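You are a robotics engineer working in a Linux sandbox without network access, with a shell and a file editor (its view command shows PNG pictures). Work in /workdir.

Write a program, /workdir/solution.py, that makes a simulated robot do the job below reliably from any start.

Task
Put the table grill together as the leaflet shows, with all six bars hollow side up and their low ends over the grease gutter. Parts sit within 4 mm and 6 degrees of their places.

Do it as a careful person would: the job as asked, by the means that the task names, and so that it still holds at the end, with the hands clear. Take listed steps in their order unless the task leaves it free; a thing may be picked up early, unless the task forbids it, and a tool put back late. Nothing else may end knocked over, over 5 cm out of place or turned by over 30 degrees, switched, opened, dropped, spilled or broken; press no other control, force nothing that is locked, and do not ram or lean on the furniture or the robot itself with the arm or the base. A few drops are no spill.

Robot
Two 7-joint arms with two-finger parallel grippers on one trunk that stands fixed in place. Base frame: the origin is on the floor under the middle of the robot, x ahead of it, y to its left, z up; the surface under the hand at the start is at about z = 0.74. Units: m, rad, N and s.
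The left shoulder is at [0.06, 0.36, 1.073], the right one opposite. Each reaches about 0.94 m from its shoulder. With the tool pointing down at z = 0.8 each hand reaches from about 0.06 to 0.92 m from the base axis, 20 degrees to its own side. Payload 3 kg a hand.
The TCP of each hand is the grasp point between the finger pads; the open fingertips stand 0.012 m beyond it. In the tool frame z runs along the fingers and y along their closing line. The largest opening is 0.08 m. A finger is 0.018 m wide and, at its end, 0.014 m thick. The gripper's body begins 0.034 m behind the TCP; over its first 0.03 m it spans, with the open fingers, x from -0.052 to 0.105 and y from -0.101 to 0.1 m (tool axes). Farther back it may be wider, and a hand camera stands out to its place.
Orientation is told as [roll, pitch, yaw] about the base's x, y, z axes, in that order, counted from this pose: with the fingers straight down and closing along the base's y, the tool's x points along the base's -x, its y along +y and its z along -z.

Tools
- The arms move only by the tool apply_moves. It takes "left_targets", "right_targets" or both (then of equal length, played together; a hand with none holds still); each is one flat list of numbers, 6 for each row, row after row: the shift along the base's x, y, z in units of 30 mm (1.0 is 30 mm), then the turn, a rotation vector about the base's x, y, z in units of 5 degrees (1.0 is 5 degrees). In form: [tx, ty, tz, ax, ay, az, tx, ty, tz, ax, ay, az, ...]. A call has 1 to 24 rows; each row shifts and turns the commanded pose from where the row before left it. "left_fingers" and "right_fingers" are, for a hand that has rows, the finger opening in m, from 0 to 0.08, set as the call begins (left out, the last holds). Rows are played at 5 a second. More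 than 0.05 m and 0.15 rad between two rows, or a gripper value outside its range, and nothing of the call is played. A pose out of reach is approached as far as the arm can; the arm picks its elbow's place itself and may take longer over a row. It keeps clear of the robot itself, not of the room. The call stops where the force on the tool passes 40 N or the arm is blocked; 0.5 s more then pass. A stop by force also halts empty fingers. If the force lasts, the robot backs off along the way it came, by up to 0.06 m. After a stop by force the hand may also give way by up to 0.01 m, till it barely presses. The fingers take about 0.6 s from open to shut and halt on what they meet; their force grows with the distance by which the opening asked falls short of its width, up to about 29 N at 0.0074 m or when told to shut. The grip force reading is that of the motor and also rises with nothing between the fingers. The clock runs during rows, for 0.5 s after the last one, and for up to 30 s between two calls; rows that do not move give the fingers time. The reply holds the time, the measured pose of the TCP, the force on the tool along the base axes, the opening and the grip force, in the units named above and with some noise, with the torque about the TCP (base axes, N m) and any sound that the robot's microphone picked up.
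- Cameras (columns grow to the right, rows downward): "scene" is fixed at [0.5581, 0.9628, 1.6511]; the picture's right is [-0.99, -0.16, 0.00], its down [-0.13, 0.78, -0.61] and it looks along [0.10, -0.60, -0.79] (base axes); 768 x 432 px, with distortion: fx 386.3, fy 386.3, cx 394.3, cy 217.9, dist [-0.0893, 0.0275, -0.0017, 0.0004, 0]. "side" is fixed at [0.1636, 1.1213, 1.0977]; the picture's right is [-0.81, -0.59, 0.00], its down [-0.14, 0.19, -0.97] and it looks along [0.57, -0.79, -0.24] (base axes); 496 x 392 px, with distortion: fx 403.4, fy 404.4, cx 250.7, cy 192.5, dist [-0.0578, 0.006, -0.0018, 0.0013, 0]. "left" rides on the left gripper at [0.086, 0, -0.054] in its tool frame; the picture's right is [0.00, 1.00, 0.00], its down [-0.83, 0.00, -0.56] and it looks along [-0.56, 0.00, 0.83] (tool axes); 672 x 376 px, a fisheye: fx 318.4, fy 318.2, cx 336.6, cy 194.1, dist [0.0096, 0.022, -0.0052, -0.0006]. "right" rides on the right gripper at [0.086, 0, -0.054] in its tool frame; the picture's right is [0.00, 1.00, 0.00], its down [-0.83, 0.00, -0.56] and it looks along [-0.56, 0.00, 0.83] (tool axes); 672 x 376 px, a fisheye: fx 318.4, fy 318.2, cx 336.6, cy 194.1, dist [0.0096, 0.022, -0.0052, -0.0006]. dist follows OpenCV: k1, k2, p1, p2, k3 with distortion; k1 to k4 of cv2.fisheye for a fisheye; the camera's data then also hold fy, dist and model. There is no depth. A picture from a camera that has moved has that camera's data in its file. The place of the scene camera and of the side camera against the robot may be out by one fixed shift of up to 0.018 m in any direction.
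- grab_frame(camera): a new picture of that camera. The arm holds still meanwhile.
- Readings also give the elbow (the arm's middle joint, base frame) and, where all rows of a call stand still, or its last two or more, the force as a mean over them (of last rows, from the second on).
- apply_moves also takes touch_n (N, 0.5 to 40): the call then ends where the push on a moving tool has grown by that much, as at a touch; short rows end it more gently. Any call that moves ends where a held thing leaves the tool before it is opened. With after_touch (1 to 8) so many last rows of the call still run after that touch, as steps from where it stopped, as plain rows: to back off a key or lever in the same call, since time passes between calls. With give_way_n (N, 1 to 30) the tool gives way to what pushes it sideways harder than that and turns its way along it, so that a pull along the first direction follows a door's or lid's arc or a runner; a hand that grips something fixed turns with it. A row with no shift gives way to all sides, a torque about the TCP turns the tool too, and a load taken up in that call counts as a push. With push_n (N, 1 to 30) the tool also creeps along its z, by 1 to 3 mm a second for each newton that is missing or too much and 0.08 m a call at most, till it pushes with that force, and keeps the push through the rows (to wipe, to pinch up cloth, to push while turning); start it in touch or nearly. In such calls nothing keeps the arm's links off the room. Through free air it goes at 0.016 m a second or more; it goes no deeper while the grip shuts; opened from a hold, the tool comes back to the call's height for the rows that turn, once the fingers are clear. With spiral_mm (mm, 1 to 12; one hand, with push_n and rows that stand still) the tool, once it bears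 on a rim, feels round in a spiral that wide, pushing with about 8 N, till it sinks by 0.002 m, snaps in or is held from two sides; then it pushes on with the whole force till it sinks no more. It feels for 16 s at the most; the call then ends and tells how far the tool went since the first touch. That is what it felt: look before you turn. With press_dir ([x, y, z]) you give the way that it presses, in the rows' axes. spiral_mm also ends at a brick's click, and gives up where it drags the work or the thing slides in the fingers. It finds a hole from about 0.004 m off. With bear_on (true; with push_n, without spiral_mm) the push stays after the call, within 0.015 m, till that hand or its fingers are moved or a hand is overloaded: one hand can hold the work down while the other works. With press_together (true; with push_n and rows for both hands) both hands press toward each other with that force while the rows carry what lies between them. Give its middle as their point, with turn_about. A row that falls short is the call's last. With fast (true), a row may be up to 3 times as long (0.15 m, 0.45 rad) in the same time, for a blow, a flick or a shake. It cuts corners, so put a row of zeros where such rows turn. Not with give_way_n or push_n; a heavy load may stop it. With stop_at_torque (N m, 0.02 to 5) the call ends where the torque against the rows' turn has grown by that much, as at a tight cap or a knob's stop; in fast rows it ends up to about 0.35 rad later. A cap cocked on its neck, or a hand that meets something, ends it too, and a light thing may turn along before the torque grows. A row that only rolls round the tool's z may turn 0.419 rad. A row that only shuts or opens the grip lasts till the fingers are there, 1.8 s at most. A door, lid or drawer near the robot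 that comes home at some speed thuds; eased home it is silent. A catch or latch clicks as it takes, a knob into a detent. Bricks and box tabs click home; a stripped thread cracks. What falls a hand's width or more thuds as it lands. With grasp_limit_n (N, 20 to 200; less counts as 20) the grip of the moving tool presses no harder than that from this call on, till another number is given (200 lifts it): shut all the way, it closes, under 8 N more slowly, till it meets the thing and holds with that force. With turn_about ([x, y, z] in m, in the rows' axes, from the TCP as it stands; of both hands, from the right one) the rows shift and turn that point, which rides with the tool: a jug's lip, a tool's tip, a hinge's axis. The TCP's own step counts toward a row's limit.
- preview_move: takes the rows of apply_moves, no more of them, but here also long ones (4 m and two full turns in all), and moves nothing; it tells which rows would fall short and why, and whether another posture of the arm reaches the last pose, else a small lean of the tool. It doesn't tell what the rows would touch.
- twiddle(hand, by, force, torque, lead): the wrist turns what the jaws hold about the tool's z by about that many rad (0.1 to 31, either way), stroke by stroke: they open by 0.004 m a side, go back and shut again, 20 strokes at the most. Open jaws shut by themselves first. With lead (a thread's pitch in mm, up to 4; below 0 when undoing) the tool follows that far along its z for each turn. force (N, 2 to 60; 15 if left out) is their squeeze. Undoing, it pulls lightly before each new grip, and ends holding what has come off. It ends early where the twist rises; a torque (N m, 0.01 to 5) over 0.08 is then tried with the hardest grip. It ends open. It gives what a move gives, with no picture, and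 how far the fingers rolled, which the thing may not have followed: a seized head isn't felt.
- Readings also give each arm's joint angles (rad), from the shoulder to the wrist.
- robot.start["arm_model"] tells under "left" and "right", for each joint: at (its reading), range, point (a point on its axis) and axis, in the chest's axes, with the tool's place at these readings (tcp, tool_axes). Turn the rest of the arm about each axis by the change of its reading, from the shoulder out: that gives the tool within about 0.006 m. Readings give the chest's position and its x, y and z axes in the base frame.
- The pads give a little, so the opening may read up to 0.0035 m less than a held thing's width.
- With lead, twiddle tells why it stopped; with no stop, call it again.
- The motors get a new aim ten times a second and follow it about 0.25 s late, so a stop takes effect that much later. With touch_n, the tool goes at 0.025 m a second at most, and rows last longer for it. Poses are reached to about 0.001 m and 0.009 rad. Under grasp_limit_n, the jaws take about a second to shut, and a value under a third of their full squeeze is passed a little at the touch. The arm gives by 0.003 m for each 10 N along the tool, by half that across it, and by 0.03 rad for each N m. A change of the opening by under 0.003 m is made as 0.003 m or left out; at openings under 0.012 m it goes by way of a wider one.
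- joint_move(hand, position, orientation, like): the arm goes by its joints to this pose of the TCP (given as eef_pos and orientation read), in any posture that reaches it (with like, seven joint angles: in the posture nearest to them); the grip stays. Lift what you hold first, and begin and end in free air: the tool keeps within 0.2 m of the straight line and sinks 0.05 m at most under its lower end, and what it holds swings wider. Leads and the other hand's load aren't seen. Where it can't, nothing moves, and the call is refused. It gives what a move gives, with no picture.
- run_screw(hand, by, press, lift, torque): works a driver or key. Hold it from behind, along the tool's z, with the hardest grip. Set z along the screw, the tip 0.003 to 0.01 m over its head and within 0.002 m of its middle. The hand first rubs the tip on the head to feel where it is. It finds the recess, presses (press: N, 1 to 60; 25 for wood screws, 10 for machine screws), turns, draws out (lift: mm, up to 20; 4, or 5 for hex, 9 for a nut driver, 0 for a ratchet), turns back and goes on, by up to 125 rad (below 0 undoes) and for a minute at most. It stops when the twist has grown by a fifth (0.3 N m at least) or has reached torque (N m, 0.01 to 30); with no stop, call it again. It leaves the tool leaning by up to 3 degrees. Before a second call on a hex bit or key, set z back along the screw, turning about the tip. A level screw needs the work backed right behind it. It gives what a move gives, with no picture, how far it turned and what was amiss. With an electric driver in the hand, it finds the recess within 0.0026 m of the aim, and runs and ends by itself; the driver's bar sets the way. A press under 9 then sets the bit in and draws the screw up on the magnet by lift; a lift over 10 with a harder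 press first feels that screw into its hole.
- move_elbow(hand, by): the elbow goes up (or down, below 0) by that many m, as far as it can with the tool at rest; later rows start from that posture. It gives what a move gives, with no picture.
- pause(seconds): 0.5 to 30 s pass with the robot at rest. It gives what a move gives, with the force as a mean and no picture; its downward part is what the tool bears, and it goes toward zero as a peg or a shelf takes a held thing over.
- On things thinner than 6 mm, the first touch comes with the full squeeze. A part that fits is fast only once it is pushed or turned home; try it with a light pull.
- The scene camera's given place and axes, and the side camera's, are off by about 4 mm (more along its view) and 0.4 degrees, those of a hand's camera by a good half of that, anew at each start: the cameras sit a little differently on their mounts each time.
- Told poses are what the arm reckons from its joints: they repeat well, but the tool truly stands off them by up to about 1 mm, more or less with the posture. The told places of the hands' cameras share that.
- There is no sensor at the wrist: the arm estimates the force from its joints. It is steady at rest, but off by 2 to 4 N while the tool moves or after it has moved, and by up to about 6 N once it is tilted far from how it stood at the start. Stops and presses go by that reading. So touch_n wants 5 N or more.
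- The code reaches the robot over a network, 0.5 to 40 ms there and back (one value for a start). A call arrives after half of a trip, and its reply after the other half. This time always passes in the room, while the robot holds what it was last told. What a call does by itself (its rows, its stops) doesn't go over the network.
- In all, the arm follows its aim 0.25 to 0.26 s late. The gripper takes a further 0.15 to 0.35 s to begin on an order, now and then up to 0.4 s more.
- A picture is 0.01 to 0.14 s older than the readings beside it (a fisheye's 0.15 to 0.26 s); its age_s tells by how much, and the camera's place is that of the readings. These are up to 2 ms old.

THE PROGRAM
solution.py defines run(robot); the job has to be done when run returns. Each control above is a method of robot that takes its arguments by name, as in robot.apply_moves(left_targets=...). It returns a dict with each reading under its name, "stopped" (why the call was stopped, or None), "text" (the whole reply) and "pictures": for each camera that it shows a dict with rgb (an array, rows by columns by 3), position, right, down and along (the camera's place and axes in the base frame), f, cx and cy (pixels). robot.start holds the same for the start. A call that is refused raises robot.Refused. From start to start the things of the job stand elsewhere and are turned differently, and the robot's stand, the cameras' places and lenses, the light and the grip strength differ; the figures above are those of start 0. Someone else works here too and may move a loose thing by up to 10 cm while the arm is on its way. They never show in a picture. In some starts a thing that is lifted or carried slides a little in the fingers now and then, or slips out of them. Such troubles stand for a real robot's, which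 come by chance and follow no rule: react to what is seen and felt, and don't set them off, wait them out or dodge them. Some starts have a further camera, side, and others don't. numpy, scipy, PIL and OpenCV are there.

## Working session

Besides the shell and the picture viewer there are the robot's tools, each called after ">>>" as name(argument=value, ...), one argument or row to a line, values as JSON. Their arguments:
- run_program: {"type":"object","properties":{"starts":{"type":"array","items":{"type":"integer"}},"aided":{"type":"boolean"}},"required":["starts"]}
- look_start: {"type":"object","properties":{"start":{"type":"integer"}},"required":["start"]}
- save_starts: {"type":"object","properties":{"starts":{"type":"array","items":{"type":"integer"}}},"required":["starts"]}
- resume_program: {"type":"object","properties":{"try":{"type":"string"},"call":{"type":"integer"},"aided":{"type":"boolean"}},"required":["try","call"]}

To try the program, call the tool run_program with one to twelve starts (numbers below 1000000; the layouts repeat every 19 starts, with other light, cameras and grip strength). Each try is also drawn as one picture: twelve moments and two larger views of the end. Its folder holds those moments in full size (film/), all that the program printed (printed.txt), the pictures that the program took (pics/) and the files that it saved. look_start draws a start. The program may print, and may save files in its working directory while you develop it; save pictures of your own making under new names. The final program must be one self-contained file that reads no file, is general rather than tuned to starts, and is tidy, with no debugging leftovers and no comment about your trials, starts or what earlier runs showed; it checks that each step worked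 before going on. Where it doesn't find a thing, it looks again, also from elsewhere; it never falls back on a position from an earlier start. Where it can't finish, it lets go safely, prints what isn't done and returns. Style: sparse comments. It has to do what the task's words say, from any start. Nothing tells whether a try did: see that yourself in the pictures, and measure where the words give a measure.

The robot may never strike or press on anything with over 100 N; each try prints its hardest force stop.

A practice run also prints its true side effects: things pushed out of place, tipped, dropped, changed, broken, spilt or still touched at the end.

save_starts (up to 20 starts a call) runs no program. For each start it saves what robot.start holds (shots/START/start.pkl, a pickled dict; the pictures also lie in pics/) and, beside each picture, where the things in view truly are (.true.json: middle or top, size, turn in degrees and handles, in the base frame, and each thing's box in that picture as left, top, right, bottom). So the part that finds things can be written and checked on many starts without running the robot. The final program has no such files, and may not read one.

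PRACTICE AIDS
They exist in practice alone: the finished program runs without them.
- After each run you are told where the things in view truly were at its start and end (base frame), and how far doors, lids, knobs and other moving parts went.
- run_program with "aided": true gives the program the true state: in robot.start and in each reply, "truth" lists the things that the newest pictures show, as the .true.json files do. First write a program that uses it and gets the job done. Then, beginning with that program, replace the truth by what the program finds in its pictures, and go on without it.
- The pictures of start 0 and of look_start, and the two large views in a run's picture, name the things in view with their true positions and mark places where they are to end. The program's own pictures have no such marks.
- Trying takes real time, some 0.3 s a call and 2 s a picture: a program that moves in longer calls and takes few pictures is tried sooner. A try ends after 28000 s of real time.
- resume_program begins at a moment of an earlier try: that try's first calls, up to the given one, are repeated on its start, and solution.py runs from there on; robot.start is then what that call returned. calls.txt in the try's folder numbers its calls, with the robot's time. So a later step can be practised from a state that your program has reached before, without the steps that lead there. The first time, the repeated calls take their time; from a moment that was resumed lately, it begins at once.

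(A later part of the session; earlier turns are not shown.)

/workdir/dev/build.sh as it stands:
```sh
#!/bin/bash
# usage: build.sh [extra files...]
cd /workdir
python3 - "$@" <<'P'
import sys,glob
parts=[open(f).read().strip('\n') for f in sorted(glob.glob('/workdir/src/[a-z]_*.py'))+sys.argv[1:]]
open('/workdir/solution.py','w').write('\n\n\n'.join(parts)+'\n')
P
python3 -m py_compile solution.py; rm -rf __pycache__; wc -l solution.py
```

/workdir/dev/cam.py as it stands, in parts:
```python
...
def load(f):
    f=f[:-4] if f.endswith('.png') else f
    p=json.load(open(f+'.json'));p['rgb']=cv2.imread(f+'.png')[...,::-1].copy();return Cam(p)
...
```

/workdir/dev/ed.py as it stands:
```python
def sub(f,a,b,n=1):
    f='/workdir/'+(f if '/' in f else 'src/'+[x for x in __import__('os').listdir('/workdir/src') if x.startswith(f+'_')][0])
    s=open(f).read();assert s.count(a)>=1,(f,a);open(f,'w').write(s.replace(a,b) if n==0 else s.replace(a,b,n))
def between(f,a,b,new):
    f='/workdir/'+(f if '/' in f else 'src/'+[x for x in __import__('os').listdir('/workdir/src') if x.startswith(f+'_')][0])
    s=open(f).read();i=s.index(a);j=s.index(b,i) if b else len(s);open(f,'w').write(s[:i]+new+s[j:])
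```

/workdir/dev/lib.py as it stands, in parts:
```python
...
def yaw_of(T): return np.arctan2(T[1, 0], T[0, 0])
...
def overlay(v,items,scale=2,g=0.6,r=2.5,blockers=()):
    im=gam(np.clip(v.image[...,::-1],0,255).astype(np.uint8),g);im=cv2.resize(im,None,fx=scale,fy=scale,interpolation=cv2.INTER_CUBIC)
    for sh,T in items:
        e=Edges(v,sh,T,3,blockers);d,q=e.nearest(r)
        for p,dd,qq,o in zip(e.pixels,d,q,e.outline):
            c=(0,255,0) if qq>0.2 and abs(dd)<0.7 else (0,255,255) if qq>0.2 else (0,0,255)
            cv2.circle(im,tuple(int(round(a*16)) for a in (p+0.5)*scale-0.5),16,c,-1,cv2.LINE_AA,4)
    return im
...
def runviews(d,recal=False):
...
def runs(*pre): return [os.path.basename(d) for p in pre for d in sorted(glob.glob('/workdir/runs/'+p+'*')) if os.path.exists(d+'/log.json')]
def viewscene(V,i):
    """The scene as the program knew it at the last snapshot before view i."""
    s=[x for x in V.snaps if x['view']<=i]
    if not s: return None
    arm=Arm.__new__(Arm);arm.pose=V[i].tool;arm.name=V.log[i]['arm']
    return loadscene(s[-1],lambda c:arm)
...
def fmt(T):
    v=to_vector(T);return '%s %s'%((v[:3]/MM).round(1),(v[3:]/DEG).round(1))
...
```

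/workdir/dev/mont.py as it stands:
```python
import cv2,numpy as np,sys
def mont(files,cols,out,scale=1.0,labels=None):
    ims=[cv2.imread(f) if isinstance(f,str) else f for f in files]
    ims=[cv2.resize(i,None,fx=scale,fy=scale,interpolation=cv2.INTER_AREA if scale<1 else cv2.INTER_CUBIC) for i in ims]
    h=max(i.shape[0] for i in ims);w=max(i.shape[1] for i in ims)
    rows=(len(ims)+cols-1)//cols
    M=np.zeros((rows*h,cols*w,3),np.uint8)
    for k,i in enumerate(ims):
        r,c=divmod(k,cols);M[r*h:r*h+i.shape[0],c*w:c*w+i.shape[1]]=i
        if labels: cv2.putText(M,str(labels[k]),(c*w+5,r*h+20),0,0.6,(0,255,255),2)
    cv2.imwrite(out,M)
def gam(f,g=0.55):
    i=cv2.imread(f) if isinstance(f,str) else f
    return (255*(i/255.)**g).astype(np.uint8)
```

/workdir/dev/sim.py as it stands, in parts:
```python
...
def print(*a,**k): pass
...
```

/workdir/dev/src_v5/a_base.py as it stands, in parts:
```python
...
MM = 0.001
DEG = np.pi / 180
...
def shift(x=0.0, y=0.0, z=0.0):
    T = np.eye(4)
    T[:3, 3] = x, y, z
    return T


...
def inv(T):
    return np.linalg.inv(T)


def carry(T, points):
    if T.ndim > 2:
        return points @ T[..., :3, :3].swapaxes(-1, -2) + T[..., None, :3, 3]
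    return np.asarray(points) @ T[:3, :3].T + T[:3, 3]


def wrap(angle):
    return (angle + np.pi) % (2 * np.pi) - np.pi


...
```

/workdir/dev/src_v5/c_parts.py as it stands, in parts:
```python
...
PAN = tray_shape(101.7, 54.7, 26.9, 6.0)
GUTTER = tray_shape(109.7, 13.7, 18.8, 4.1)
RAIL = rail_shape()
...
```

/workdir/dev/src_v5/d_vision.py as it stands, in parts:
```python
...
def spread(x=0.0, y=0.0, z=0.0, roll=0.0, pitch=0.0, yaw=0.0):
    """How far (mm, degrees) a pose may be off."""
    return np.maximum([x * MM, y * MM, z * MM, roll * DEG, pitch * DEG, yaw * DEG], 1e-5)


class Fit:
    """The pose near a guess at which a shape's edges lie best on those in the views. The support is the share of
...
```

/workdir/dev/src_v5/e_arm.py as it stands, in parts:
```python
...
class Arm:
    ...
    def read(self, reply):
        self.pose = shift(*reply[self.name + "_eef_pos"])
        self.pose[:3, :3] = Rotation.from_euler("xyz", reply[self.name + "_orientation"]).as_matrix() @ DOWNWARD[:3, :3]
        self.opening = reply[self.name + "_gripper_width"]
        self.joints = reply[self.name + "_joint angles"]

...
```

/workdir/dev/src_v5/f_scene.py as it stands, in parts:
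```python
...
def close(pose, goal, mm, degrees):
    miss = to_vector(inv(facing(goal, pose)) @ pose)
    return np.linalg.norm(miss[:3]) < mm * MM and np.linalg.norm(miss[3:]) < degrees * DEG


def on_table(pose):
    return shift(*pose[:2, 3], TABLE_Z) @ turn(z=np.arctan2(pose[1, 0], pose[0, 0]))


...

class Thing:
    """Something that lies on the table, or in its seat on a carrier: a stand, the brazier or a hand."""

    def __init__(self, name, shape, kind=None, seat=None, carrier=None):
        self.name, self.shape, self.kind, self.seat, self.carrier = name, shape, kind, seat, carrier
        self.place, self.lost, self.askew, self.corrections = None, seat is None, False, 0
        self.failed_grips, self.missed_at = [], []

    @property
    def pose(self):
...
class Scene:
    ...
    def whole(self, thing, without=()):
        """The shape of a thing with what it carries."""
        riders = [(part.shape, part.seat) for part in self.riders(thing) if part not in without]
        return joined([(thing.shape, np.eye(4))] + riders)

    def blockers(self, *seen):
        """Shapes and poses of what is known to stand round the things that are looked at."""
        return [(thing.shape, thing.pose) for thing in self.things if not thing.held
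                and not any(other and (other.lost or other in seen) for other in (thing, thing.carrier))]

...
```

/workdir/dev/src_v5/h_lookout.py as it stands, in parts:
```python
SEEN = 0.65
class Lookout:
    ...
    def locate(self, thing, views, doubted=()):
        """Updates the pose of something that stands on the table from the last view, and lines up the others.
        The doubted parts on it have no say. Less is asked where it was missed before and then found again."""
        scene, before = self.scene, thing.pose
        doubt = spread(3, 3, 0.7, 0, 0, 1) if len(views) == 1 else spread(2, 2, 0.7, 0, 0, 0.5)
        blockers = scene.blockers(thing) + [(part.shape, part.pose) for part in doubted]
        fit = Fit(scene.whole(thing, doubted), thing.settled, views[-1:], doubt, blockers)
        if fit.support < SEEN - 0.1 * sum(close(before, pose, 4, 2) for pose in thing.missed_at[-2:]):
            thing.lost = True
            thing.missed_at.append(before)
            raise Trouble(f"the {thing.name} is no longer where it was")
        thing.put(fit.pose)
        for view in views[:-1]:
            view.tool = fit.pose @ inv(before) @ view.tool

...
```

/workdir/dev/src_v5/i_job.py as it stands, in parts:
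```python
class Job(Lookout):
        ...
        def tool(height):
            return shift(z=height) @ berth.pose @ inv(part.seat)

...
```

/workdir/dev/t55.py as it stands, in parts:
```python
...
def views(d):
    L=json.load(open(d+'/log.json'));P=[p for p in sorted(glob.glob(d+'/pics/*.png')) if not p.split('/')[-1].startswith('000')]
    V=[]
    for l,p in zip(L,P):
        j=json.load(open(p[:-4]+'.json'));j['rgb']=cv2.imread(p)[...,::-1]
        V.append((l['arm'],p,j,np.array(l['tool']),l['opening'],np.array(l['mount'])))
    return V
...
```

```bash
cd /workdir; python3 - <<'E'
import glob,re,collections,numpy as np
for f in sorted(glob.glob('/workdir/runs/*/trace.txt')):
    step=None
    for l in open(f).read().split('\n'):
        if l and not l.startswith(' '): step=l.split(' call')[0]
        m=re.match(r'\s+fit (.+?) v (\[.*?\]) d (.*) sup (\S+) n (\d+) m (\S+)',l)
        if m and m[1]=='gutter' and step.startswith('inspect') and float(m[6])-float(m[4])<0.6: print(f.split('/')[-2],step[:40],l.strip())
E
```

```text
033_start138 inspect right ['gutter', 'bar', 'bar', ' fit gutter v [79] d [ 0. -0. -0.] [-0.  -0.   0.2] sup 0.96 n 92 m 1.46
033_start140 inspect left ['gutter', 'bar', 'bar', 'b fit gutter v [79] d [ 0.   0.2 -0. ] [-0. -0.  0.] sup 0.95 n 92 m 1.45
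033_start143 inspect right ['gutter', 'bar', 'bar', ' fit gutter v [84] d [ 0. -0.  0.] [ 0.  -0.  -0.1] sup 1.00 n 20 m 1.50
033_start145 inspect left ['gutter', 'bar', 'bar', 'b fit gutter v [77] d [-0.  -0.1 -0. ] [0. 0. 0.] sup 0.96 n 91 m 1.46
033_start148 inspect left ['gutter', 'bar', 'bar', 'b fit gutter v [84] d [-0.  -0.7 -0. ] [ 0.   0.  -0.5] sup 0.96 n 91 m 1.47
033_start148 inspect left ['gutter', 'bar', 'bar', 'b fit gutter v [84, 85] d [-0. -0.  0.] [ 0.   0.  -0.1] sup 0.88 n 160 m 1.39
034_start137 inspect left ['gutter', 'bar', 'bar', 'b fit gutter v [74] d [-0.  -0.5 -0. ] [0.  0.  0.2] sup 0.99 n 87 m 1.49
034_start137 inspect left ['gutter', 'bar', 'bar', 'b fit gutter v [74, 75] d [ 0. -0. -0.] [ 0.  0. -0.] sup 0.92 n 155 m 1.42
034_start144 inspect left ['gutter', 'bar', 'bar', 'b fit gutter v [79] d [ 0.  -0.2 -0. ] [ 0.   0.  -0.1] sup 0.93 n 89 m 1.44
034_start146 inspect left ['gutter', 'bar', 'bar', 'b fit gutter v [89] d [ 0. -0. -0.] [-0.  -0.   0.1] sup 0.90 n 94 m 1.40
034_start147 inspect left ['gutter', 'bar', 'bar', 'b fit gutter v [71] d [-0.  -0.5 -0. ] [ 0.  -0.   0.4] sup 0.71 n 82 m 1.22
034_start147 inspect left ['gutter', 'bar', 'bar', 'b fit gutter v [71, 72] d [-0.  -2.3 -0. ] [ 0.   0.  -0.2] sup 0.86 n 102 m 1.36
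035_start150 inspect right ['gutter', 'bar', 'bar', ' fit gutter v [84] d [ 0.   2.6 -0. ] [-0.   0.  -0.1] sup 0.91 n 62 m 1.42
035_start150 inspect right ['gutter', 'bar', 'bar', ' fit gutter v [84, 85] d [0.  0.1 0. ] [-0.   0.   0.1] sup 0.87 n 110 m 1.37
035_start151 inspect right ['gutter', 'bar', 'bar', ' fit gutter v [79] d [-0.   0.1 -0. ] [-0.   0.   0.1] sup 0.87 n 81 m 1.38
035_start153 inspect right ['gutter', 'bar', 'bar', ' fit gutter v [79] d [-0.   0.7 -0. ] [-0.  -0.  -0.3] sup 0.90 n 31 m 1.40
035_start154 inspect left ['gutter', 'bar', 'bar', 'b fit gutter v [74] d [-0.  -0.3 -0. ] [ 0.  -0.  -0.1] sup 0.85 n 93 m 1.35
035_start157 inspect right ['gutter', 'bar', 'bar', ' fit gutter v [79] d [ 0.   0.2 -0. ] [-0.  -0.   0.1] sup 0.99 n 87 m 1.49
035_start158 inspect left ['gutter', 'bar', 'bar', 'b fit gutter v [83] d [ 0. -0. -0.] [-0.  -0.  -0.1] sup 0.99 n 95 m 1.49
035_start159 inspect left ['gutter', 'bar', 'bar', 'b fit gutter v [79] d [ 0.  -0.1 -0. ] [-0.  -0.   0.1] sup 0.83 n 85 m 1.33
035_start160 inspect left ['gutter', 'bar', 'bar', 'b fit gutter v [82] d [-0.  -0.7 -0. ] [-0.   0.   0.2] sup 0.87 n 47 m 1.39
039_start215 inspect left ['gutter', 'bar', 'bar', 'b fit gutter v [223] d [-0.  0.  0.] [ 0.  -0.   0.2] sup 0.98 n 90 m 1.48
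041_start169 inspect right ['gutter', 'bar', 'bar', ' fit gutter v [81] d [ 0.   0.3 -0. ] [-0.  -0.   0.1] sup 0.72 n 95 m 1.22
041_start170 inspect right ['gutter', 'bar', 'bar', ' fit gutter v [85] d [ 0. -0. -0.] [ 0.   0.  -0.1] sup 0.96 n 89 m 1.46
041_start172 inspect right ['gutter', 'bar', 'bar', ' fit gutter v [86] d [-0.   1.3 -0. ] [-0. -0.  0.] sup 0.77 n 30 m 1.27
041_start216 inspect left ['gutter', 'bar', 'bar', 'b fit gutter v [81] d [ 0.  -0.3  0. ] [ 0.  0. -0.] sup 0.86 n 92 m 1.36
056_start335 inspect left ['gutter', 'bar', 'bar', 'b fit gutter v [83] d [0. 0. 0.] [-0.   0.   0.2] sup 0.96 n 81 m 1.46
```

```bash
cd /workdir; cat dev/lib.py; sed -n 1,40p dev/t64.py; ls runs/*/snaps.json | wc -l; cat src/a_base.py | head -60
```

```text
import sys,json,glob,re,pickle,os,time
src=''.join(open(f).read() for f in sorted(glob.glob('/workdir/src/[a-z]_*.py')))
exec(compile(src,'all_src','exec'),globals())
from mont import mont,gam
RAIL_SET = joined([(RAIL_STAND, np.eye(4))] + [(RAIL, seat) for seat in RAIL_SEATS])
BAR_SET = joined([(BAR_STAND, np.eye(4))] + [(BAR, seat) for seat in BAR_SEATS])
def yaw_of(T): return np.arctan2(T[1, 0], T[0, 0])
NOM=None
def nominal(p,tool):
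    return inv(tool)@from_vector(np.r_[p['position'],Rotation.from_matrix(np.array([p['right'],p['down'],p['along']]).T).as_rotvec()])
def loadview(f,mount,opening,tool):
    f=f[:-4] if f.endswith('.png') else f
    p=json.load(open(f+'.json'));p['rgb']=cv2.imread(f+'.png')[...,::-1].copy()
    v=View(p,tool,opening,nominal(p,tool) if mount is None else mount);v.name=os.path.basename(f)
    return v
def overlay(v,items,scale=2,g=0.6,r=2.5,blockers=()):
    im=gam(np.clip(v.image[...,::-1],0,255).astype(np.uint8),g);im=cv2.resize(im,None,fx=scale,fy=scale,interpolation=cv2.INTER_CUBIC)
    for sh,T in items:
        e=Edges(v,sh,T,3,blockers);d,q=e.nearest(r)
        for p,dd,qq,o in zip(e.pixels,d,q,e.outline):
            c=(0,255,0) if qq>0.2 and abs(dd)<0.7 else (0,255,255) if qq>0.2 else (0,0,255)
            cv2.circle(im,tuple(int(round(a*16)) for a in (p+0.5)*scale-0.5),16,c,-1,cv2.LINE_AA,4)
    return im
def tpose(c,yaw,z=0.74): return shift(c[0],c[1],z)@turn(z=yaw*DEG)
def toolpose(pos,ori):
    T=shift(*pos);T[:3,:3]=Rotation.from_euler('xyz',ori).as_matrix()@DOWNWARD[:3,:3];return T
def startviews(s):
    st=pickle.load(open(f'/workdir/shots/{s}/start.pkl','rb'));V=[]
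    for h in ('left','right'):
        V.append(View(st['pictures'][h],toolpose(st[h+'_eef_pos'],st[h+'_orientation']),st[h+'_gripper_width'],nominal(st['pictures'][h],toolpose(st[h+'_eef_pos'],st[h+'_orientation']))))
    return V
def truth(s):
    out=[]
    for f in glob.glob(f'/workdir/shots/{s}/pics/*.true.json'):
        for t in json.load(open(f))['things']:
            if not any(o['name']==t['name'] and o['centre']==t['centre'] for o in out): out.append(t)
    return out
def layout(s):
    T=truth(s);g=lambda n:[t for t in T if t['name']==n];L={}
    t=g('table brazier')[0];L['brazier']=tpose(t['centre'],t['yaw'])@shift(y=0.018)
    t=g('coal pan')[0];L['pan']=tpose(t['centre'],t['yaw'])
    t=g('grease gutter')[0];L['gutter']=tpose(t['centre'],t['yaw'])
    r=g('notched rail');L['rails']=tpose(np.mean([t['centre'] for t in r],0),r[0]['yaw'])
    r=g('grill bar');L['bars']=tpose(np.mean([t['centre'] for t in r],0),r[0]['yaw']+90)
    return L
def perr(A,B,sym=True):
    d=to_vector(inv(B)@A);y=wrap(yaw_of(A)-yaw_of(B))
    if sym: y=wrap(2*y)/2
    return np.r_[(A[:3,3]-B[:3,3])/MM,y/DEG]
class FakeRobot:
    def __init__(s,n): s.start=pickle.load(open(f'/workdir/shots/{n}/start.pkl','rb'))
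EDGE={4:.57,5:.57,9:.57,10:.57,7:.62}
def mkscene(front,*poses):
    S=Scene();S.front=front
    for t,p in zip([t for t in S.things if t.lost],poses): t.seat=p;t.lost=False
    return S
def loadscene(s,arm):
    S=Scene();S.front=s['front'] and tuple(s['front']);T=list(S.things)
    if not s.get('v'): T[1],T[2]=T[2],T[1]
    for t,d in zip(T,s['things']):
        c=d['carrier'];t.seat=d['seat'] and np.array(d['seat']);t.place=d['place'];t.lost=d['lost']
        if d.get('flat'): t.become(FLAT_KIND)
        t.carrier=None if c is None else arm(c) if isinstance(c,str) else T[c]
    return S
def truescene(s):
    L=layout(s);return mkscene((EDGE.get(s,.52),0),L['brazier'],L['bars'],L['rails'],L['pan'],L['gutter'])
def runviews(d,recal=False):
    d=glob.glob('/workdir/runs/'+d+'*')[0];log=json.load(open(d+'/log.json'))
    F=[f for f in sorted(glob.glob(d+'/pics/*.png')) if re.search(r'_(left|right)\.png',f) and not os.path.basename(f).startswith('000')]
    last={l['arm']:np.array(l['mount']) for l in log}
    if recal or last['left'].shape!=(4,4):
        if recal or not os.path.exists(d+'/mounts.pkl'):
            for a in last:
                I=[i for i in range(6) if log[i]['arm']==a];m=loadview(F[I[0]],None,0.08,np.array(log[I[0]]['tool'])).mount
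                calibrate([loadview(F[i],m,log[i]['opening'],np.array(log[i]['tool'])) for i in I]);last[a]=m
            pickle.dump(last,open(d+'/mounts.pkl','wb'))
        last=pickle.load(open(d+'/mounts.pkl','rb'))
    class L(dict):
        def __missing__(s,i):
            l=log[i];v=loadview(F[i],last[l['arm']],l['opening'],np.array(l['tool']));v.n=i;s[i]=v;return v
    V=L();V.files=F;V.log=log;V.dir=d;V.mounts=last
    V.fits=json.load(open(d+'/fits.json')) if os.path.exists(d+'/fits.json') else []
    V.snaps=json.load(open(d+'/snaps.json')) if os.path.exists(d+'/snaps.json') else []
    return V
def runs(*pre): return [os.path.basename(d) for p in pre for d in sorted(glob.glob('/workdir/runs/'+p+'*')) if os.path.exists(d+'/log.json')]
def viewscene(V,i):
    """The scene as the program knew it at the last snapshot before view i."""
    s=[x for x in V.snaps if x['view']<=i]
    if not s: return None
    arm=Arm.__new__(Arm);arm.pose=V[i].tool;arm.name=V.log[i]['arm']
    return loadscene(s[-1],lambda c:arm)
def truecentre(V,i,thing):
    """The true centre (and yaw) nearest to the thing in view i, or None."""
    key=thing.name.split()[-1];mid=middle(thing,thing.pose)
    c=[t for t in V.log[i].get('truth',[]) if key in t[0] and 'block' not in t[0]]
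    return min(c,key=lambda t:np.linalg.norm(t[1]-mid))[1:3] if c else None
def middle(thing,pose): return carry(pose,[0,0,thing.kind.top/2] if thing.kind else [0,-0.018,0.049])
SH=dict(brazier=BRAZIER,pan=PAN,gutter=GUTTER,rail=RAIL,bar=BAR)
def snapscene(V,call,arms):
    s=[x for x in json.load(open(V.dir+'/snaps.json')) if x['call']<=call][-1]
    return loadscene(s,lambda c:{a.name:a for a in arms}[c])
def fakearms(n=0):
    R=FakeRobot(n);return [Arm(R,'left'),Arm(R,'right')]
def fmt(T):
    v=to_vector(T);return '%s %s'%((v[:3]/MM).round(1),(v[3:]/DEG).round(1))
np.set_printoptions(suppress=True,precision=3,linewidth=200)
from lib import *
d='/workdir/runs/054_start331/pics/'
p=json.load(open(d+'000_left.json'))
st=startviews(0)[0];mount=st.mount
def lv(n,opening):
    p=json.load(open(d+n+'_left.json'));cam=nominal(p,np.eye(4));return loadview(d+n+'_left.png',mount,opening,cam@inv(mount))
V={n:lv(n,o) for n,o in (('037',.08),('040',.016),('050',.016),('060',.016),('070',.016),('080',.016),('042',.08),('044',.08))}
plan=Plan([V['042'],V['044']],(0.5,-0.1),(1.0,0.6))
B=max((either_way(BRAZIER,c,[V['042']],spread(4,4,.7,0,0,1.5),()) for c in plan.candidates(BRAZIER,shift(z=TABLE_Z),4,lambda p:True)),key=lambda f:f.merit)
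G=max((either_way(GUTTER,c,[V['037']],spread(4,4,.7,0,0,1.5),()) for c in plan.candidates(GUTTER,shift(z=TABLE_Z),6,lambda p:True)),key=lambda f:f.merit)
print(B.support,G.support,G.pose[:3,3])
ims=[]
for n in ('040','050','060','070','080'):
    v=V[n];bl=[(BRAZIER,B.pose)];pts=carry(G.pose,GUTTER.points)
    f=Fit(GUTTER,on_table(G.pose),[v],spread(3,3,.7,0,0,1),bl)
    print(n,v.sees(pts).mean().round(2),v.sees(pts,bl).mean().round(2),round(f.support,2),round(f.count),(to_vector(inv(G.pose)@f.pose)[:3]/MM).round(1))
    ims.append(overlay(v,[(GUTTER,f.pose)],3,blockers=bl)[:600,1100:1600])
mont(ims[:3],3,'m1.png')
127
import contextlib
import functools
import itertools

import cv2
import numpy as np
from scipy.ndimage import gaussian_filter1d, grey_dilation
from scipy.optimize import linear_sum_assignment
from scipy.spatial.transform import Rotation

MM = 0.001
DEG = np.pi / 180
TABLE_Z = 0.74
UP = np.array([0.0, 0.0, 1.0])
DOWNWARD = np.diag([-1.0, 1.0, -1.0, 1.0])


def shift(x=0.0, y=0.0, z=0.0):
    T = np.eye(4)
    T[:3, 3] = x, y, z
    return T


def turn(x=0.0, y=0.0, z=0.0):
    T = np.eye(4)
    T[:3, :3] = Rotation.from_rotvec([x, y, z]).as_matrix()
    return T


def from_vector(v):
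    return shift(*v[:3]) @ turn(*v[3:])


def to_vector(T):
    return np.r_[T[:3, 3], Rotation.from_matrix(T[:3, :3]).as_rotvec()]


def inv(T):
    return np.linalg.inv(T)


def carry(T, points):
    if T.ndim > 2:
        return points @ T[..., :3, :3].swapaxes(-1, -2) + T[..., None, :3, 3]
    return np.asarray(points) @ T[:3, :3].T + T[:3, 3]


def wrap(angle):
    return (angle + np.pi) % (2 * np.pi) - np.pi


def unit(v):
    return v / np.maximum(np.linalg.norm(v, axis=-1, keepdims=True), 1e-12)
```

```bash
cd /workdir/dev; cat > t67.py <<'E'
from lib import *
import collections
res=collections.defaultdict(list)
for r in runs('033','035','041','053','056'):
    V=runviews(r)
    for kind,sh in (('gutter',GUTTER),('pan',PAN)):
        F=[f for f in V.fits if f['shape']==kind and len(f['views'])==1 and f['support']>0.8 and f['pose'][2][3]<0.745]
        seen=set()
        for f in F[::-1]:
            i=f['views'][0]
            if i in seen or i<8 or len(seen)>=2: continue
            seen.add(i)
            try: S=viewscene(V,i)
            except Exception: continue
            th=[t for t in S.things if t.shape is sh][0]
            bl=S.blockers(th);P=on_table(np.array(f['pose']));v=V[i]
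            hover=v.tool[2,3]<0.85
            for dx in (0,14,20,30,45,70,100):
                for sg in ((1,-1) if dx else (1,)):
                    g=Fit(sh,P@shift(sg*dx*MM),[v],spread(3,3,.7,0,0,1),bl)
                    err=np.linalg.norm((g.pose-P)[:2,3])/MM
                    res[kind,hover,dx].append((err,g.support,g.merit-g.support))
for k,v in sorted(res.items()):
    v=np.array(v);w=v[(v[:,0]>4)&(v[:,1]>0.65)]
    print(k,len(v),'right',(v[:,0]<4).sum(),'wrong-accepted',len(w),'ends>.2,.3,.4,.5',[(w[:,2]>t).sum() for t in (.2,.3,.4,.51)], 'true ends min %.2f'%v[v[:,0]<4][:,2].min() if (v[:,0]<4).any() else '')
E
OMP_NUM_THREADS=1 timeout 560 python3 t67.py
```

```text
('gutter', np.False_, 0) 34 right 34 wrong-accepted 0 ends>.2,.3,.4,.5 [np.int64(0), np.int64(0), np.int64(0), np.int64(0)] true ends min 0.01
('gutter', np.False_, 14) 68 right 62 wrong-accepted 4 ends>.2,.3,.4,.5 [np.int64(4), np.int64(4), np.int64(4), np.int64(3)] true ends min 0.59
('gutter', np.False_, 20) 68 right 19 wrong-accepted 46 ends>.2,.3,.4,.5 [np.int64(44), np.int64(27), np.int64(19), np.int64(6)] true ends min 0.71
('gutter', np.False_, 30) 68 right 0 wrong-accepted 54 ends>.2,.3,.4,.5 [np.int64(10), np.int64(6), np.int64(4), np.int64(2)] 
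('gutter', np.False_, 45) 68 right 0 wrong-accepted 42 ends>.2,.3,.4,.5 [np.int64(6), np.int64(3), np.int64(2), np.int64(0)] 
('gutter', np.False_, 70) 68 right 0 wrong-accepted 33 ends>.2,.3,.4,.5 [np.int64(4), np.int64(3), np.int64(1), np.int64(0)] 
('gutter', np.False_, 100) 68 right 0 wrong-accepted 30 ends>.2,.3,.4,.5 [np.int64(0), np.int64(0), np.int64(0), np.int64(0)] 
('gutter', np.True_, 0) 32 right 29 wrong-accepted 2 ends>.2,.3,.4,.5 [np.int64(2), np.int64(2), np.int64(2), np.int64(2)] true ends min 0.65
('gutter', np.True_, 14) 64 right 3 wrong-accepted 58 ends>.2,.3,.4,.5 [np.int64(54), np.int64(50), np.int64(47), np.int64(29)] true ends min 0.51
('gutter', np.True_, 20) 64 right 0 wrong-accepted 60 ends>.2,.3,.4,.5 [np.int64(47), np.int64(42), np.int64(39), np.int64(11)] 
('gutter', np.True_, 30) 64 right 0 wrong-accepted 56 ends>.2,.3,.4,.5 [np.int64(43), np.int64(37), np.int64(32), np.int64(6)] 
('gutter', np.True_, 45) 64 right 0 wrong-accepted 52 ends>.2,.3,.4,.5 [np.int64(45), np.int64(42), np.int64(33), np.int64(8)] 
('gutter', np.True_, 70) 64 right 0 wrong-accepted 48 ends>.2,.3,.4,.5 [np.int64(29), np.int64(23), np.int64(16), np.int64(4)] 
('gutter', np.True_, 100) 64 right 0 wrong-accepted 49 ends>.2,.3,.4,.5 [np.int64(44), np.int64(27), np.int64(20), np.int64(7)] 
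('pan', np.False_, 0) 33 right 32 wrong-accepted 0 ends>.2,.3,.4,.5 [np.int64(0), np.int64(0), np.int64(0), np.int64(0)] true ends min 0.78
('pan', np.False_, 14) 66 right 51 wrong-accepted 6 ends>.2,.3,.4,.5 [np.int64(6), np.int64(6), np.int64(6), np.int64(1)] true ends min 0.75
('pan', np.False_, 20) 66 right 6 wrong-accepted 31 ends>.2,.3,.4,.5 [np.int64(31), np.int64(31), np.int64(31), np.int64(5)] true ends min 0.71
('pan', np.False_, 30) 66 right 0 wrong-accepted 11 ends>.2,.3,.4,.5 [np.int64(11), np.int64(11), np.int64(11), np.int64(3)] 
('pan', np.False_, 45) 66 right 0 wrong-accepted 2 ends>.2,.3,.4,.5 [np.int64(2), np.int64(2), np.int64(1), np.int64(1)] 
('pan', np.False_, 70) 66 right 0 wrong-accepted 1 ends>.2,.3,.4,.5 [np.int64(1), np.int64(1), np.int64(1), np.int64(0)] 
('pan', np.False_, 100) 66 right 0 wrong-accepted 0 ends>.2,.3,.4,.5 [np.int64(0), np.int64(0), np.int64(0), np.int64(0)] 
('pan', np.True_, 0) 33 right 33 wrong-accepted 0 ends>.2,.3,.4,.5 [np.int64(0), np.int64(0), np.int64(0), np.int64(0)] true ends min 0.47
('pan', np.True_, 14) 66 right 16 wrong-accepted 38 ends>.2,.3,.4,.5 [np.int64(37), np.int64(37), np.int64(30), np.int64(18)] true ends min 0.52
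('pan', np.True_, 20) 66 right 0 wrong-accepted 25 ends>.2,.3,.4,.5 [np.int64(6), np.int64(5), np.int64(3), np.int64(1)] 
('pan', np.True_, 30) 66 right 0 wrong-accepted 32 ends>.2,.3,.4,.5 [np.int64(30), np.int64(25), np.int64(25), np.int64(11)] 
('pan', np.True_, 45) 66 right 0 wrong-accepted 32 ends>.2,.3,.4,.5 [np.int64(26), np.int64(23), np.int64(23), np.int64(5)] 
('pan', np.True_, 70) 66 right 0 wrong-accepted 28 ends>.2,.3,.4,.5 [np.int64(24), np.int64(15), np.int64(7), np.int64(1)] 
('pan', np.True_, 100) 66 right 0 wrong-accepted 8 ends>.2,.3,.4,.5 [np.int64(8), np.int64(8), np.int64(7), np.int64(4)] 
```

```bash
cd /workdir/dev; cat > t68.py <<'E'
from lib import *
for f in sorted(glob.glob('/workdir/runs/*/snaps.json')):
    try: S=json.load(open(f))
    except Exception: continue
    tr=open(f.replace('snaps.json','trace.txt')).read()
    if 'no longer where' not in tr: continue
    names=['brazier','barstand','railstand','pan','r','r','gutter']
    for i in (0,1,2,3,6):
        for a,b in zip(S,S[1:]):
            ta,tb=a['things'][i],b['things'][i]
            if ta['lost'] and not tb['lost'] and ta['seat'] and ta['carrier'] is None and tb['carrier'] is None:
                A,B=np.array(ta['seat']),np.array(tb['seat'])
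                if abs(A[2,3]-0.74)<0.003:
                    d=inv(A)@B;print(f.split('/')[-2],names[i],(d[:2,3]/MM).round(),'len %.0f'%(np.linalg.norm(d[:2,3])/MM),'yaw %.1f'%(wrap(2*yaw_of(d))/2/DEG),'call',a['call'])
E
python3 t68.py; grep -B2 "no longer where" ../runs/*/trace.txt | grep -v "^--" | cut -c9-150 | tail -60
```

```text
013_start5 brazier [-53.  24.] len 58 yaw 0.2 call 37
013_start8 brazier [-18. -66.] len 69 yaw -0.2 call 18
013_start8 barstand [1. 0.] len 1 yaw -0.0 call 116
013_start8 gutter [ 3. -1.] len 3 yaw 0.2 call 146
013_start8 gutter [ 0. -1.] len 1 yaw 0.2 call 155
020_start101 brazier [-31. -67.] len 74 yaw 2.7 call 37
023_start115 brazier [-17.   2.] len 17 yaw 6.5 call 44
028_start118 gutter [5. 0.] len 5 yaw -0.1 call 100
028_start118 gutter [1. 1.] len 1 yaw -0.0 call 116
028_start118 gutter [-0. -1.] len 1 yaw -0.1 call 132
028_start118 gutter [ -96. -563.] len 571 yaw 76.5 call 148
033_start143 gutter [-40.  41.] len 58 yaw 0.4 call 30
034_start144 pan [-78.  -5.] len 79 yaw -0.6 call 30
035_start150 brazier [ 29. -75.] len 81 yaw -0.2 call 50
035_start160 gutter [89. 16.] len 91 yaw -0.2 call 105
039_start215 brazier [ 1. -4.] len 4 yaw -0.2 call 511
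039_start216 pan [ 81. -33.] len 87 yaw 0.2 call 78
041_start171 pan [62. 40.] len 74 yaw 0.3 call 34
041_start172 gutter [61. -8.] len 61 yaw -0.6 call 35
044_start185 brazier [55. 72.] len 90 yaw -0.0 call 64
044_start185 gutter [0. 1.] len 1 yaw 0.8 call 41
053_start320 gutter [  2. -12.] len 13 yaw 0.5 call 156
058_start152 pan [14. 82.] len 83 yaw 1.2 call 34
061_start157 pan [ 34. -78.] len 85 yaw -0.2 call 68
041_start172/trace.txt-       play 34 right ok 7.0 miss [ 0.7 -0.1 -1.1] [-0.1 -0.1  0.2] F [-0.5  0.  -0.3] w 10.9
041_start172/trace.txt-     fit gutter+ v [14] d [-1.  -9.4  0.9] [ 0.  -0.  -0.2] sup 0.60 n 160 m 0.79
041_start172/trace.txt:!! Trouble the gutter is no longer where it was
044_start185/trace.txt-       play 63 left ok 7.0 miss [-0.2 -0.2  0. ] [0.1 0.3 0.2] F [-0.4  0.1  1.8] w 16.1
044_start185/trace.txt-     fit brazier+ v [23] d [ 0.3 -8.9  0.4] [0.  0.  0.6] sup 0.16 n 98 m 0.25
044_start185/trace.txt:!! Trouble the brazier is no longer where it was
053_start320/trace.txt-       play 155 right ok None miss [-0.7 -1.9  0.8] [ 0.1 -0.1 -0.1] F [ 1.4 -0.3 -1.1] w 11.3
053_start320/trace.txt-     fit gutter+ v [47] d [-0.  11.5  0.4] [-0.  -0.   0.4] sup 0.59 n 178 m 0.60
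053_start320/trace.txt:!! Trouble the gutter is no longer where it was
058_start152/trace.txt-       play 33 left ok 7.0 miss [0.1 0.5 0.3] [ 0.  -0.  -0.1] F [0.7 0.7 0.6] w 11.5
058_start152/trace.txt-     fit pan+ v [14] d [-0.   4.   0.6] [ 0.   0.  -0.2] sup 0.06 n 184 m 0.08
058_start152/trace.txt:!! Trouble the coal pan is no longer where it was
061_start157/trace.txt-       play 67 left ok 7.0 miss [0.3 0.6 0.2] [-0.1  0.1  0.1] F [ 2.2 -0.6  1.4] w 12.0
061_start157/trace.txt-     fit pan+ v [22] d [-10.    6.9  -0.3] [ 0.  -0.   0.6] sup 0.29 n 162 m 0.66
061_start157/trace.txt:!! Trouble the coal pan is no longer where it was
061_start159/trace.txt-     fit rail stand+ v [50] d [ 0.6 -2.7 -0.3] [ 0.  -0.   0.4] sup 0.76 n 317 m 1.54
061_start159/trace.txt-     fit rail+ v [50] d [-2.3 -6.4  0.1] [ 0.  -0.  -0.1] sup 0.48 n 198 m 0.79
061_start159/trace.txt:!! Trouble the rail is no longer where it was
061_start159/trace.txt-       play 149 left ok None miss [-0.7 -0.8 -0.3] [ 0.  -0.   0.1] F [-0.3 -0.4 -1. ] w 18.6
061_start159/trace.txt-     fit rail+ v [54] d [  0.  -11.8   0. ] [ 0.  -0.   0.1] sup 0.19 n 185 m 0.32
061_start159/trace.txt:!! Trouble the rail is no longer where it was
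061_start159/trace.txt-       play 157 left ok None miss [ 0.9 -0.7  0.2] [ 0.1  0.1 -0. ] F [-0.4 -0.4 -1.9] w 18.6
061_start159/trace.txt-     fit rail+ v [58] d [-0.4  3.1 -0. ] [-0.  -0.   0.5] sup 0.04 n 148 m 0.27
061_start159/trace.txt:!! Trouble the rail is no longer where it was
061_start159/trace.txt-       play 165 left ok None miss [ 0.  -0.3 -0.1] [0.2 0.3 0.1] F [ 0.9  0.5 -0.5] w 18.3
061_start159/trace.txt-     fit rail+ v [62] d [ 2.7 -0.9  0. ] [0.  0.  0.1] sup 0.03 n 189 m 0.24
061_start159/trace.txt:!! Trouble the rail is no longer where it was
061_start159/trace.txt-       play 173 left ok None miss [0.4 0.7 0.1] [0.1 0.  0.3] F [ 0.  -0.2 -1.6] w 17.7
061_start159/trace.txt-     fit rail+ v [66] d [-0.6  0.2 -0. ] [-0.   0.  -0.1] sup 0.03 n 187 m 0.24
061_start159/trace.txt:!! Trouble the rail is no longer where it was
061_start159/trace.txt-       play 181 left ok None miss [-0.1  0.6 -0. ] [-0.1 -0.1 -0. ] F [ 0.8 -0.5 -2.6] w 18.0
061_start159/trace.txt-     fit rail+ v [70] d [-0.1 -1.7 -0. ] [ 0.   0.  -0.3] sup 0.02 n 187 m 0.09
061_start159/trace.txt:!! Trouble the rail is no longer where it was
061_start159/trace.txt-       play 189 left ok None miss [-0.1 -0.2 -0.4] [0.1 0.2 0.1] F [ 0.3 -0.2 -1.7] w 17.7
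061_start159/trace.txt-     fit rail+ v [74] d [ 2.7 -0.5 -0. ] [0.  0.  0.1] sup 0.03 n 185 m 0.26
061_start159/trace.txt:!! Trouble the rail is no longer where it was
061_start159/trace.txt-       play 197 left ok None miss [ 1.1 -0.3 -0.3] [ 0.3  0.1 -0.2] F [ 0.4 -1.2 -1.8] w 18.3
061_start159/trace.txt-     fit rail+ v [78] d [2.4 1.6 0.1] [-0.   0.  -0.1] sup 0.02 n 191 m 0.21
061_start159/trace.txt:!! Trouble the rail is no longer where it was
061_start159/trace.txt-       play 205 left ok None miss [-0.1 -0.  -0. ] [-0.1  0.  -0.1] F [ 0.8 -0.9 -0.8] w 18.0
061_start159/trace.txt-     fit rail+ v [82] d [ 4.7 -0.1 -0.1] [0.  0.  0.1] sup 0.03 n 183 m 0.25
061_start159/trace.txt:!! Trouble the rail is no longer where it was
061_start159/trace.txt-       play 213 left ok None miss [-1.1  0.6 -0.3] [0.2 0.1 0.1] F [-0.6 -0.4 -1.6] w 18.3
061_start159/trace.txt-     fit rail+ v [86] d [-2.6 -1.4 -0. ] [ 0.  -0.  -0.2] sup 0.04 n 185 m 0.30
061_start159/trace.txt:!! Trouble the rail is no longer where it was
061_start159/trace.txt-       play 221 left ok None miss [ 0.  -0.3 -0.4] [ 0.1  0.1 -0. ] F [-0.3 -1.5 -2.6] w 18.3
061_start159/trace.txt-     fit rail+ v [90] d [-1.5 -0.4  0. ] [ 0.  -0.  -0.1] sup 0.03 n 189 m 0.24
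061_start159/trace.txt:!! Trouble the rail is no longer where it was
061_start159/trace.txt-       play 231 left ok None miss [-0.2  0.2  0.4] [0.1 0.1 0.2] F [ 0.7 -2.5 -0.7] w 18.3
061_start159/trace.txt-     fit rail+ v [95] d [ 1.   1.6 -0. ] [-0.  0.  0.] sup 0.03 n 187 m 0.28
061_start159/trace.txt:!! Trouble the rail is no longer where it was
061_start159/trace.txt-       play 241 left ok None miss [-0.4 -0.3 -0.4] [ 0.2 -0.1  0. ] F [ 1.8 -0.8 -2.1] w 17.4
061_start159/trace.txt-     fit rail+ v [100] d [ 3.8 -3.5 -0. ] [0.  0.  0.4] sup 0.04 n 183 m 0.24
061_start159/trace.txt:!! Trouble the rail is no longer where it was
061_start159/trace.txt-       play 249 left ok None miss [-0.   0.4 -0.1] [0.3 0.1 0.5] F [ 0.8 -0.1 -1.5] w 17.4
061_start159/trace.txt-     fit rail+ v [104] d [-1.5 -0.6 -0. ] [ 0.  -0.   0.1] sup 0.03 n 188 m 0.25
061_start159/trace.txt:!! Trouble the rail is no longer where it was
061_start159/trace.txt-       play 293 left ok None miss [ 0.6 -0.2 -0.2] [0.1 0.  0.2] F [ 0.6 -2.8 -2.3] w 18.3
061_start159/trace.txt-     fit rail+ v [124] d [0.4 6.6 0. ] [ 0.  0. -0.] sup 0.64 n 144 m 1.00
061_start159/trace.txt:!! Trouble the rail is no longer where it was
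```

```bash
cd /workdir/dev; cat > t69.py <<'E'
from lib import *
out=[]
R=runs('033','035','041','053','056','058','060','061')[int(sys.argv[1])::2]
for r in R:
    V=runviews(r)
    for kind,sh in (('gutter',GUTTER),('pan',PAN)):
        F=[f for f in V.fits if f['shape']==kind and len(f['views'])==1 and f['support']>0.65 and f['pose'][2][3]<0.745]
        seen=set()
        for f in F[::-1]:
            i=f['views'][0]
            if i in seen or i<8 or len(seen)>=2: continue
            seen.add(i)
            try: S=viewscene(V,i)
            except Exception: continue
            th=[t for t in S.things if t.shape is sh][0]
            bl=S.blockers(th);P=on_table(np.array(f['pose']));v=V[i]
            row={}
            for dx in [0]+list(range(-199,200,14)):
                g=Fit(sh,P@shift(dx*MM),[v],spread(3,3,.7,0,0,1),bl)
                row[dx]=((inv(P)@g.pose)[0,3]/MM,g.support,g.merit,g.count)
            out.append((r,kind,i,bool(v.tool[2,3]<0.85),row))
            pickle.dump(out,open('rivals%s.pkl'%sys.argv[1],'wb'))
E
(OMP_NUM_THREADS=1 timeout 560 python3 t69.py 0 & OMP_NUM_THREADS=1 timeout 560 python3 t69.py 1; wait); cat > t70.py <<'E'
import pickle,numpy as np,collections
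D=pickle.load(open('rivals0.pkl','rb'))+pickle.load(open('rivals1.pkl','rb'))
print(len(D))
for kind in ('gutter','pan'):
  for hover in (False,True):
    T=[];W=[]
    for r,k,i,h,row in D:
        if (k,h)!=(kind,hover): continue
        def gain(d):
            riv=[v[2] for x,v in row.items() if abs(x-d)<105 and abs(v[0]-row[d][0])>8 and v[3]>0.4*row[d][3]]
            return max(riv,default=0)-row[d][2]
        T.append((row[0][1],row[0][2],gain(0)))
        if gain(0)>0: print('   true beaten',r,k,i,h,np.round(row[0],2),round(gain(0),2))
        W+=[(row[d][1],row[d][2],gain(d)) for d in row if 15<abs(d)<102 and abs(row[d][0])>5 and row[d][1]>0.65]
    T,W=np.array(T),np.array(W)
    print(kind,hover,'true n',len(T),'sup',np.percentile(T[:,0],[0,5,20,50]).round(2),'merit',np.percentile(T[:,1],[0,5,20,50]).round(2),'gain',np.percentile(T[:,2],[50,95,100]).round(2))
    print('     wrong n',len(W),'sup',np.percentile(W[:,0],[50,80,95,100]).round(2),'merit',np.percentile(W[:,1],[50,80,95,100]).round(2),'gain',np.percentile(W[:,2],[0,2,5,10,50]).round(2))
E
python3 t70.py
```

```text
194
   true beaten 056_start335 gutter 37 False [  0.     0.36   0.38 188.  ] 1.14
gutter False true n 48 sup [0.36 0.76 0.86 0.92] merit [0.38 1.56 1.64 1.8 ] gain [-0.66 -0.33  1.14]
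     wrong n 282 sup [0.73 0.78 0.83 0.96] merit [0.78 1.07 1.28 1.94] gain [-0.51  0.36  0.47  0.55  0.99]
   true beaten 056_start335 gutter 38 True [  3.48   0.61   1.37 114.3 ] 0.09
   true beaten 061_start162 gutter 17 True [-0.   0.8  1.3 97.9] 0.12
gutter True true n 46 sup [0.61 0.84 0.88 0.91] merit [1.3  1.38 1.65 1.78] gain [-0.39 -0.01  0.12]
     wrong n 466 sup [0.79 0.86 0.9  1.  ] merit [1.17 1.37 1.47 1.8 ] gain [-0.22  0.03  0.18  0.3   0.61]
   true beaten 056_start335 pan 18 False [ -5.91   0.16   0.33 122.  ] 0.35
pan False true n 50 sup [0.16 0.77 0.84 0.88] merit [0.33 1.55 1.67 1.79] gain [-0.79 -0.47  0.35]
     wrong n 35 sup [0.68 0.72 0.75 0.76] merit [1.15 1.24 1.29 1.36] gain [-0.25 -0.23 -0.21 -0.13  0.65]
   true beaten 056_start335 pan 19 True [ -0.     0.19   0.67 118.  ] 0.1
pan True true n 50 sup [0.19 0.88 0.91 0.94] merit [0.67 1.78 1.88 1.92] gain [-0.59 -0.37  0.1 ]
     wrong n 264 sup [0.72 0.81 0.86 0.94] merit [1.06 1.31 1.38 1.61] gain [-0.15  0.07  0.1   0.46  0.84]
```

```bash
cd /workdir/dev; python3 - <<'E'
from ed import *
sub('f','''class Thing:
''','''def outdone(fit, shape, views, doubt, blockers):
    """Whether a shape fits clearly better further along its length, where its long edges match just as well."""
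    rivals = (Fit(shape, fit.pose @ shift(side * far), views, doubt, blockers)
              for far in np.arange(0.014, 0.1, 0.014) for side in (-1, 1))
    return fit.merit < 1.6 and any(rival.merit > fit.merit + 0.15 and rival.count > 0.4 * fit.count
                                   and not close(rival.pose, fit.pose, 6, 180) for rival in rivals)


class Thing:
''')
sub('h','''        fit = Fit(scene.whole(thing, doubted), thing.settled, views[-1:], doubt, blockers)
        if fit.support < SEEN - 0.1 * sum(close(before, pose, 4, 2) for pose in thing.missed_at[-2:]):
''','''        shape, misses = scene.whole(thing, doubted), sum(close(before, pose, 4, 2) for pose in thing.missed_at[-2:])
        fit = Fit(shape, thing.settled, views[-1:], doubt, blockers)
        may_have_slid = thing is not scene.brazier and not misses
        if fit.support < SEEN - 0.1 * misses or may_have_slid and outdone(fit, shape, views[-1:], doubt, blockers):
''')
E
cat > t71.py <<'E'
from lib import *
import collections
n=collections.Counter()
for r in runs('033','035','041','058','060','061')[int(sys.argv[1])::2]:
    V=runviews(r)
    tr=open(V.dir+'/trace.txt').read()
    for m in re.finditer(r'fit (rail stand|bar stand|gutter|pan|flat|rail)\+ v \[(\d+)\] d .* sup (\S+) n (\d+) m (\S+)',tr):
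        head=[l for l in tr[:m.start()].split('\n') if l and not l.startswith((' ','!'))][-1].split()[0]
        if head in('find','survey') or float(m[3])<0.65: continue
        n[m[1],'all']+=1
        if float(m[5])>=1.6: continue
        i=int(m[2]);S=viewscene(V,i)
        key={'rail stand':'rail stand','bar stand':'bar stand','gutter':'gutter','pan':'coal pan'}.get(m[1])
        f=[f for f in V.fits if f['shape']==m[1] and f['views']==[i]][0];P=np.array(f['pose'])
        th=min([t for t in S.things if t.name==(key or 'rail')],key=lambda t:np.linalg.norm(t.pose-P))
        sh,bl,d=S.whole(th),S.blockers(th),spread(2,2,.7,0,0,.5)
        g=Fit(sh,P,[V[i]],d,bl);t=time.time();o=outdone(g,sh,[V[i]],d,bl)
        n[m[1],'checked']+=1;n[m[1],'alarm']+=o
        if o: print(r,head,m[0],'%.2f %.2f'%(g.support,g.merit),'%.1fs'%(time.time()-t))
print(sorted(n.items()))
E
(OMP_NUM_THREADS=1 timeout 560 python3 t71.py 0 & OMP_NUM_THREADS=1 timeout 560 python3 t71.py 1; wait)
```

```text
[(('bar stand', 'alarm'), 0), (('bar stand', 'all'), 191), (('bar stand', 'checked'), 2), (('flat', 'all'), 12), (('gutter', 'alarm'), np.int64(0)), (('gutter', 'all'), 73), (('gutter', 'checked'), 10), (('pan', 'alarm'), 0), (('pan', 'all'), 56), (('pan', 'checked'), 5), (('rail stand', 'alarm'), 0), (('rail stand', 'all'), 139), (('rail stand', 'checked'), 3)]
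061_start162 pick fit rail+ v [39] d [2.8 0.2 0. ] [-0.  -0.   0.2] sup 0.71 n 187 m 1.08 0.72 1.16 0.5s
061_start162 pick fit rail+ v [40] d [-0.3 -0.5  0.6] [ 0.   0.  -0.1] sup 0.91 n 118 m 1.32 0.90 1.35 0.2s
[(('bar stand', 'alarm'), 0), (('bar stand', 'all'), 190), (('bar stand', 'checked'), 1), (('flat', 'alarm'), 0), (('flat', 'all'), 10), (('flat', 'checked'), 1), (('gutter', 'alarm'), np.int64(0)), (('gutter', 'all'), 69), (('gutter', 'checked'), 10), (('pan', 'alarm'), 0), (('pan', 'all'), 56), (('pan', 'checked'), 1), (('rail', 'alarm'), 2), (('rail', 'all'), 2), (('rail', 'checked'), 2), (('rail stand', 'alarm'), 0), (('rail stand', 'all'), 116), (('rail stand', 'checked'), 7)]
```

```bash
cd /workdir/dev; cat > t72.py <<'E'
from lib import *
V=runviews('061_start162');ims=[]
for i in (39,40):
    S=viewscene(V,i);f=[f for f in V.fits if f['shape']=='rail' and f['views']==[i]][0];P=np.array(f['pose'])
    th=min([t for t in S.things if t.name=='rail'],key=lambda t:np.linalg.norm(t.pose-P));bl=S.blockers(th)
    c=[t for t in V.log[i]['truth'] if t[0]=='notched rail'];print([(carry(inv(P),t[1])/MM).round(1) for t in c])
    for x in np.arange(-0.098,0.1,0.014):
        g=Fit(RAIL,P@shift(x),[V[i]],spread(2,2,.7,0,0,.5),bl);print(i,fmt(inv(P)@g.pose),'%.2f %.2f %d'%(g.support,g.merit,g.count))
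    ims.append(overlay(V[i],[(RAIL,P)],2,blockers=bl))
mont(ims,1,'m1.png')
E
OMP_NUM_THREADS=1 python3 t72.py
```

```text
[array([-74.2,  -0.3,  31. ]), array([ 62.5, 261.4,  91. ])]
39 [-99.9   0.    0.3] [ 0. -0. -0.] 0.91 1.38 168
39 [-82.4   0.    0.2] [-0.  0. -0.] 0.96 1.53 180
39 [-72.9   0.    0.1] [-0. -0. -0.] 0.95 1.35 179
39 [-54.6  -0.   -0. ] [ 0. -0.  0.] 0.88 1.23 179
39 [-42.8  -0.    0.2] [-0.  0. -0.] 0.85 1.18 187
39 [-27.9  -0.    0.4] [ 0.  0. -0.] 0.80 1.29 187
39 [-10.8  -0.    0. ] [-0.  0.  0.] 0.73 1.10 193
39 [ 0.3 -0.   0.1] [-0.  0.  0.] 0.72 1.16 185
39 [14.7 -0.   0.1] [0. 0. 0.] 0.69 0.98 177
39 [28.4 -0.   0. ] [-0. -0.  0.] 0.68 1.00 174
39 [41.4 -0.   0.2] [0. 0. 0.] 0.67 1.05 162
39 [57.9 -0.  -0. ] [0. 0. 0.] 0.63 1.01 151
39 [72.5  0.  -0. ] [-0.  0.  0.] 0.62 1.06 136
39 [86.2  0.   0. ] [0. 0. 0.] 0.59 1.03 126
39 [96.1  0.1  0.1] [-0.   0.   0.1] 0.55 0.95 120
[array([-73.8,   0.1,  30.4]), array([ 62.6, 262. ,  90.4])]
40 [-96.6   0.2   0.3] [ 0.  -0.  -0.1] 0.90 1.21 100
40 [-82.8   0.    0.4] [ 0. -0. -0.] 0.91 1.19 96
40 [-70.7  -0.    0.6] [-0. -0. -0.] 0.93 1.28 114
40 [-55.5   0.2   0.4] [ 0.  -0.  -0.1] 0.90 1.30 114
40 [-42.4  -0.    0.5] [-0. -0.  0.] 0.91 1.42 111
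40 [-28.3  -0.    0.6] [ 0.  -0.  -0.1] 0.89 1.34 119
40 [-14.2   0.1   0.6] [ 0.   0.  -0.2] 0.91 1.51 110
40 [ 0.4 -0.   0.5] [ 0.  0. -0.] 0.90 1.35 118
40 [13.3 -0.   0.5] [ 0.  0. -0.] 0.91 1.33 114
40 [28.7  0.   0.7] [-0.   0.  -0.2] 0.92 1.54 105
40 [42.1 -0.1  0.4] [ 0.   0.  -0.2] 0.89 1.32 100
40 [57.2 -0.1  0.2] [ 0.   0.  -0.2] 0.92 1.37 88
40 [68.2 -0.1  0.7] [-0.   0.  -0.2] 0.92 1.41 83
40 [85.1 -0.3  0.1] [ 0.   0.  -0.2] 0.90 1.41 73
40 [98.3 -0.1  0.3] [ 0.  0. -0.] 0.89 1.43 64
```

```bash
cd /workdir; dev/build.sh; awk 'length>120' solution.py; python3 -m pyflakes solution.py 2>&1 | head
```

```text
1694 solution.py
python3.13: No module named pyflakes
```

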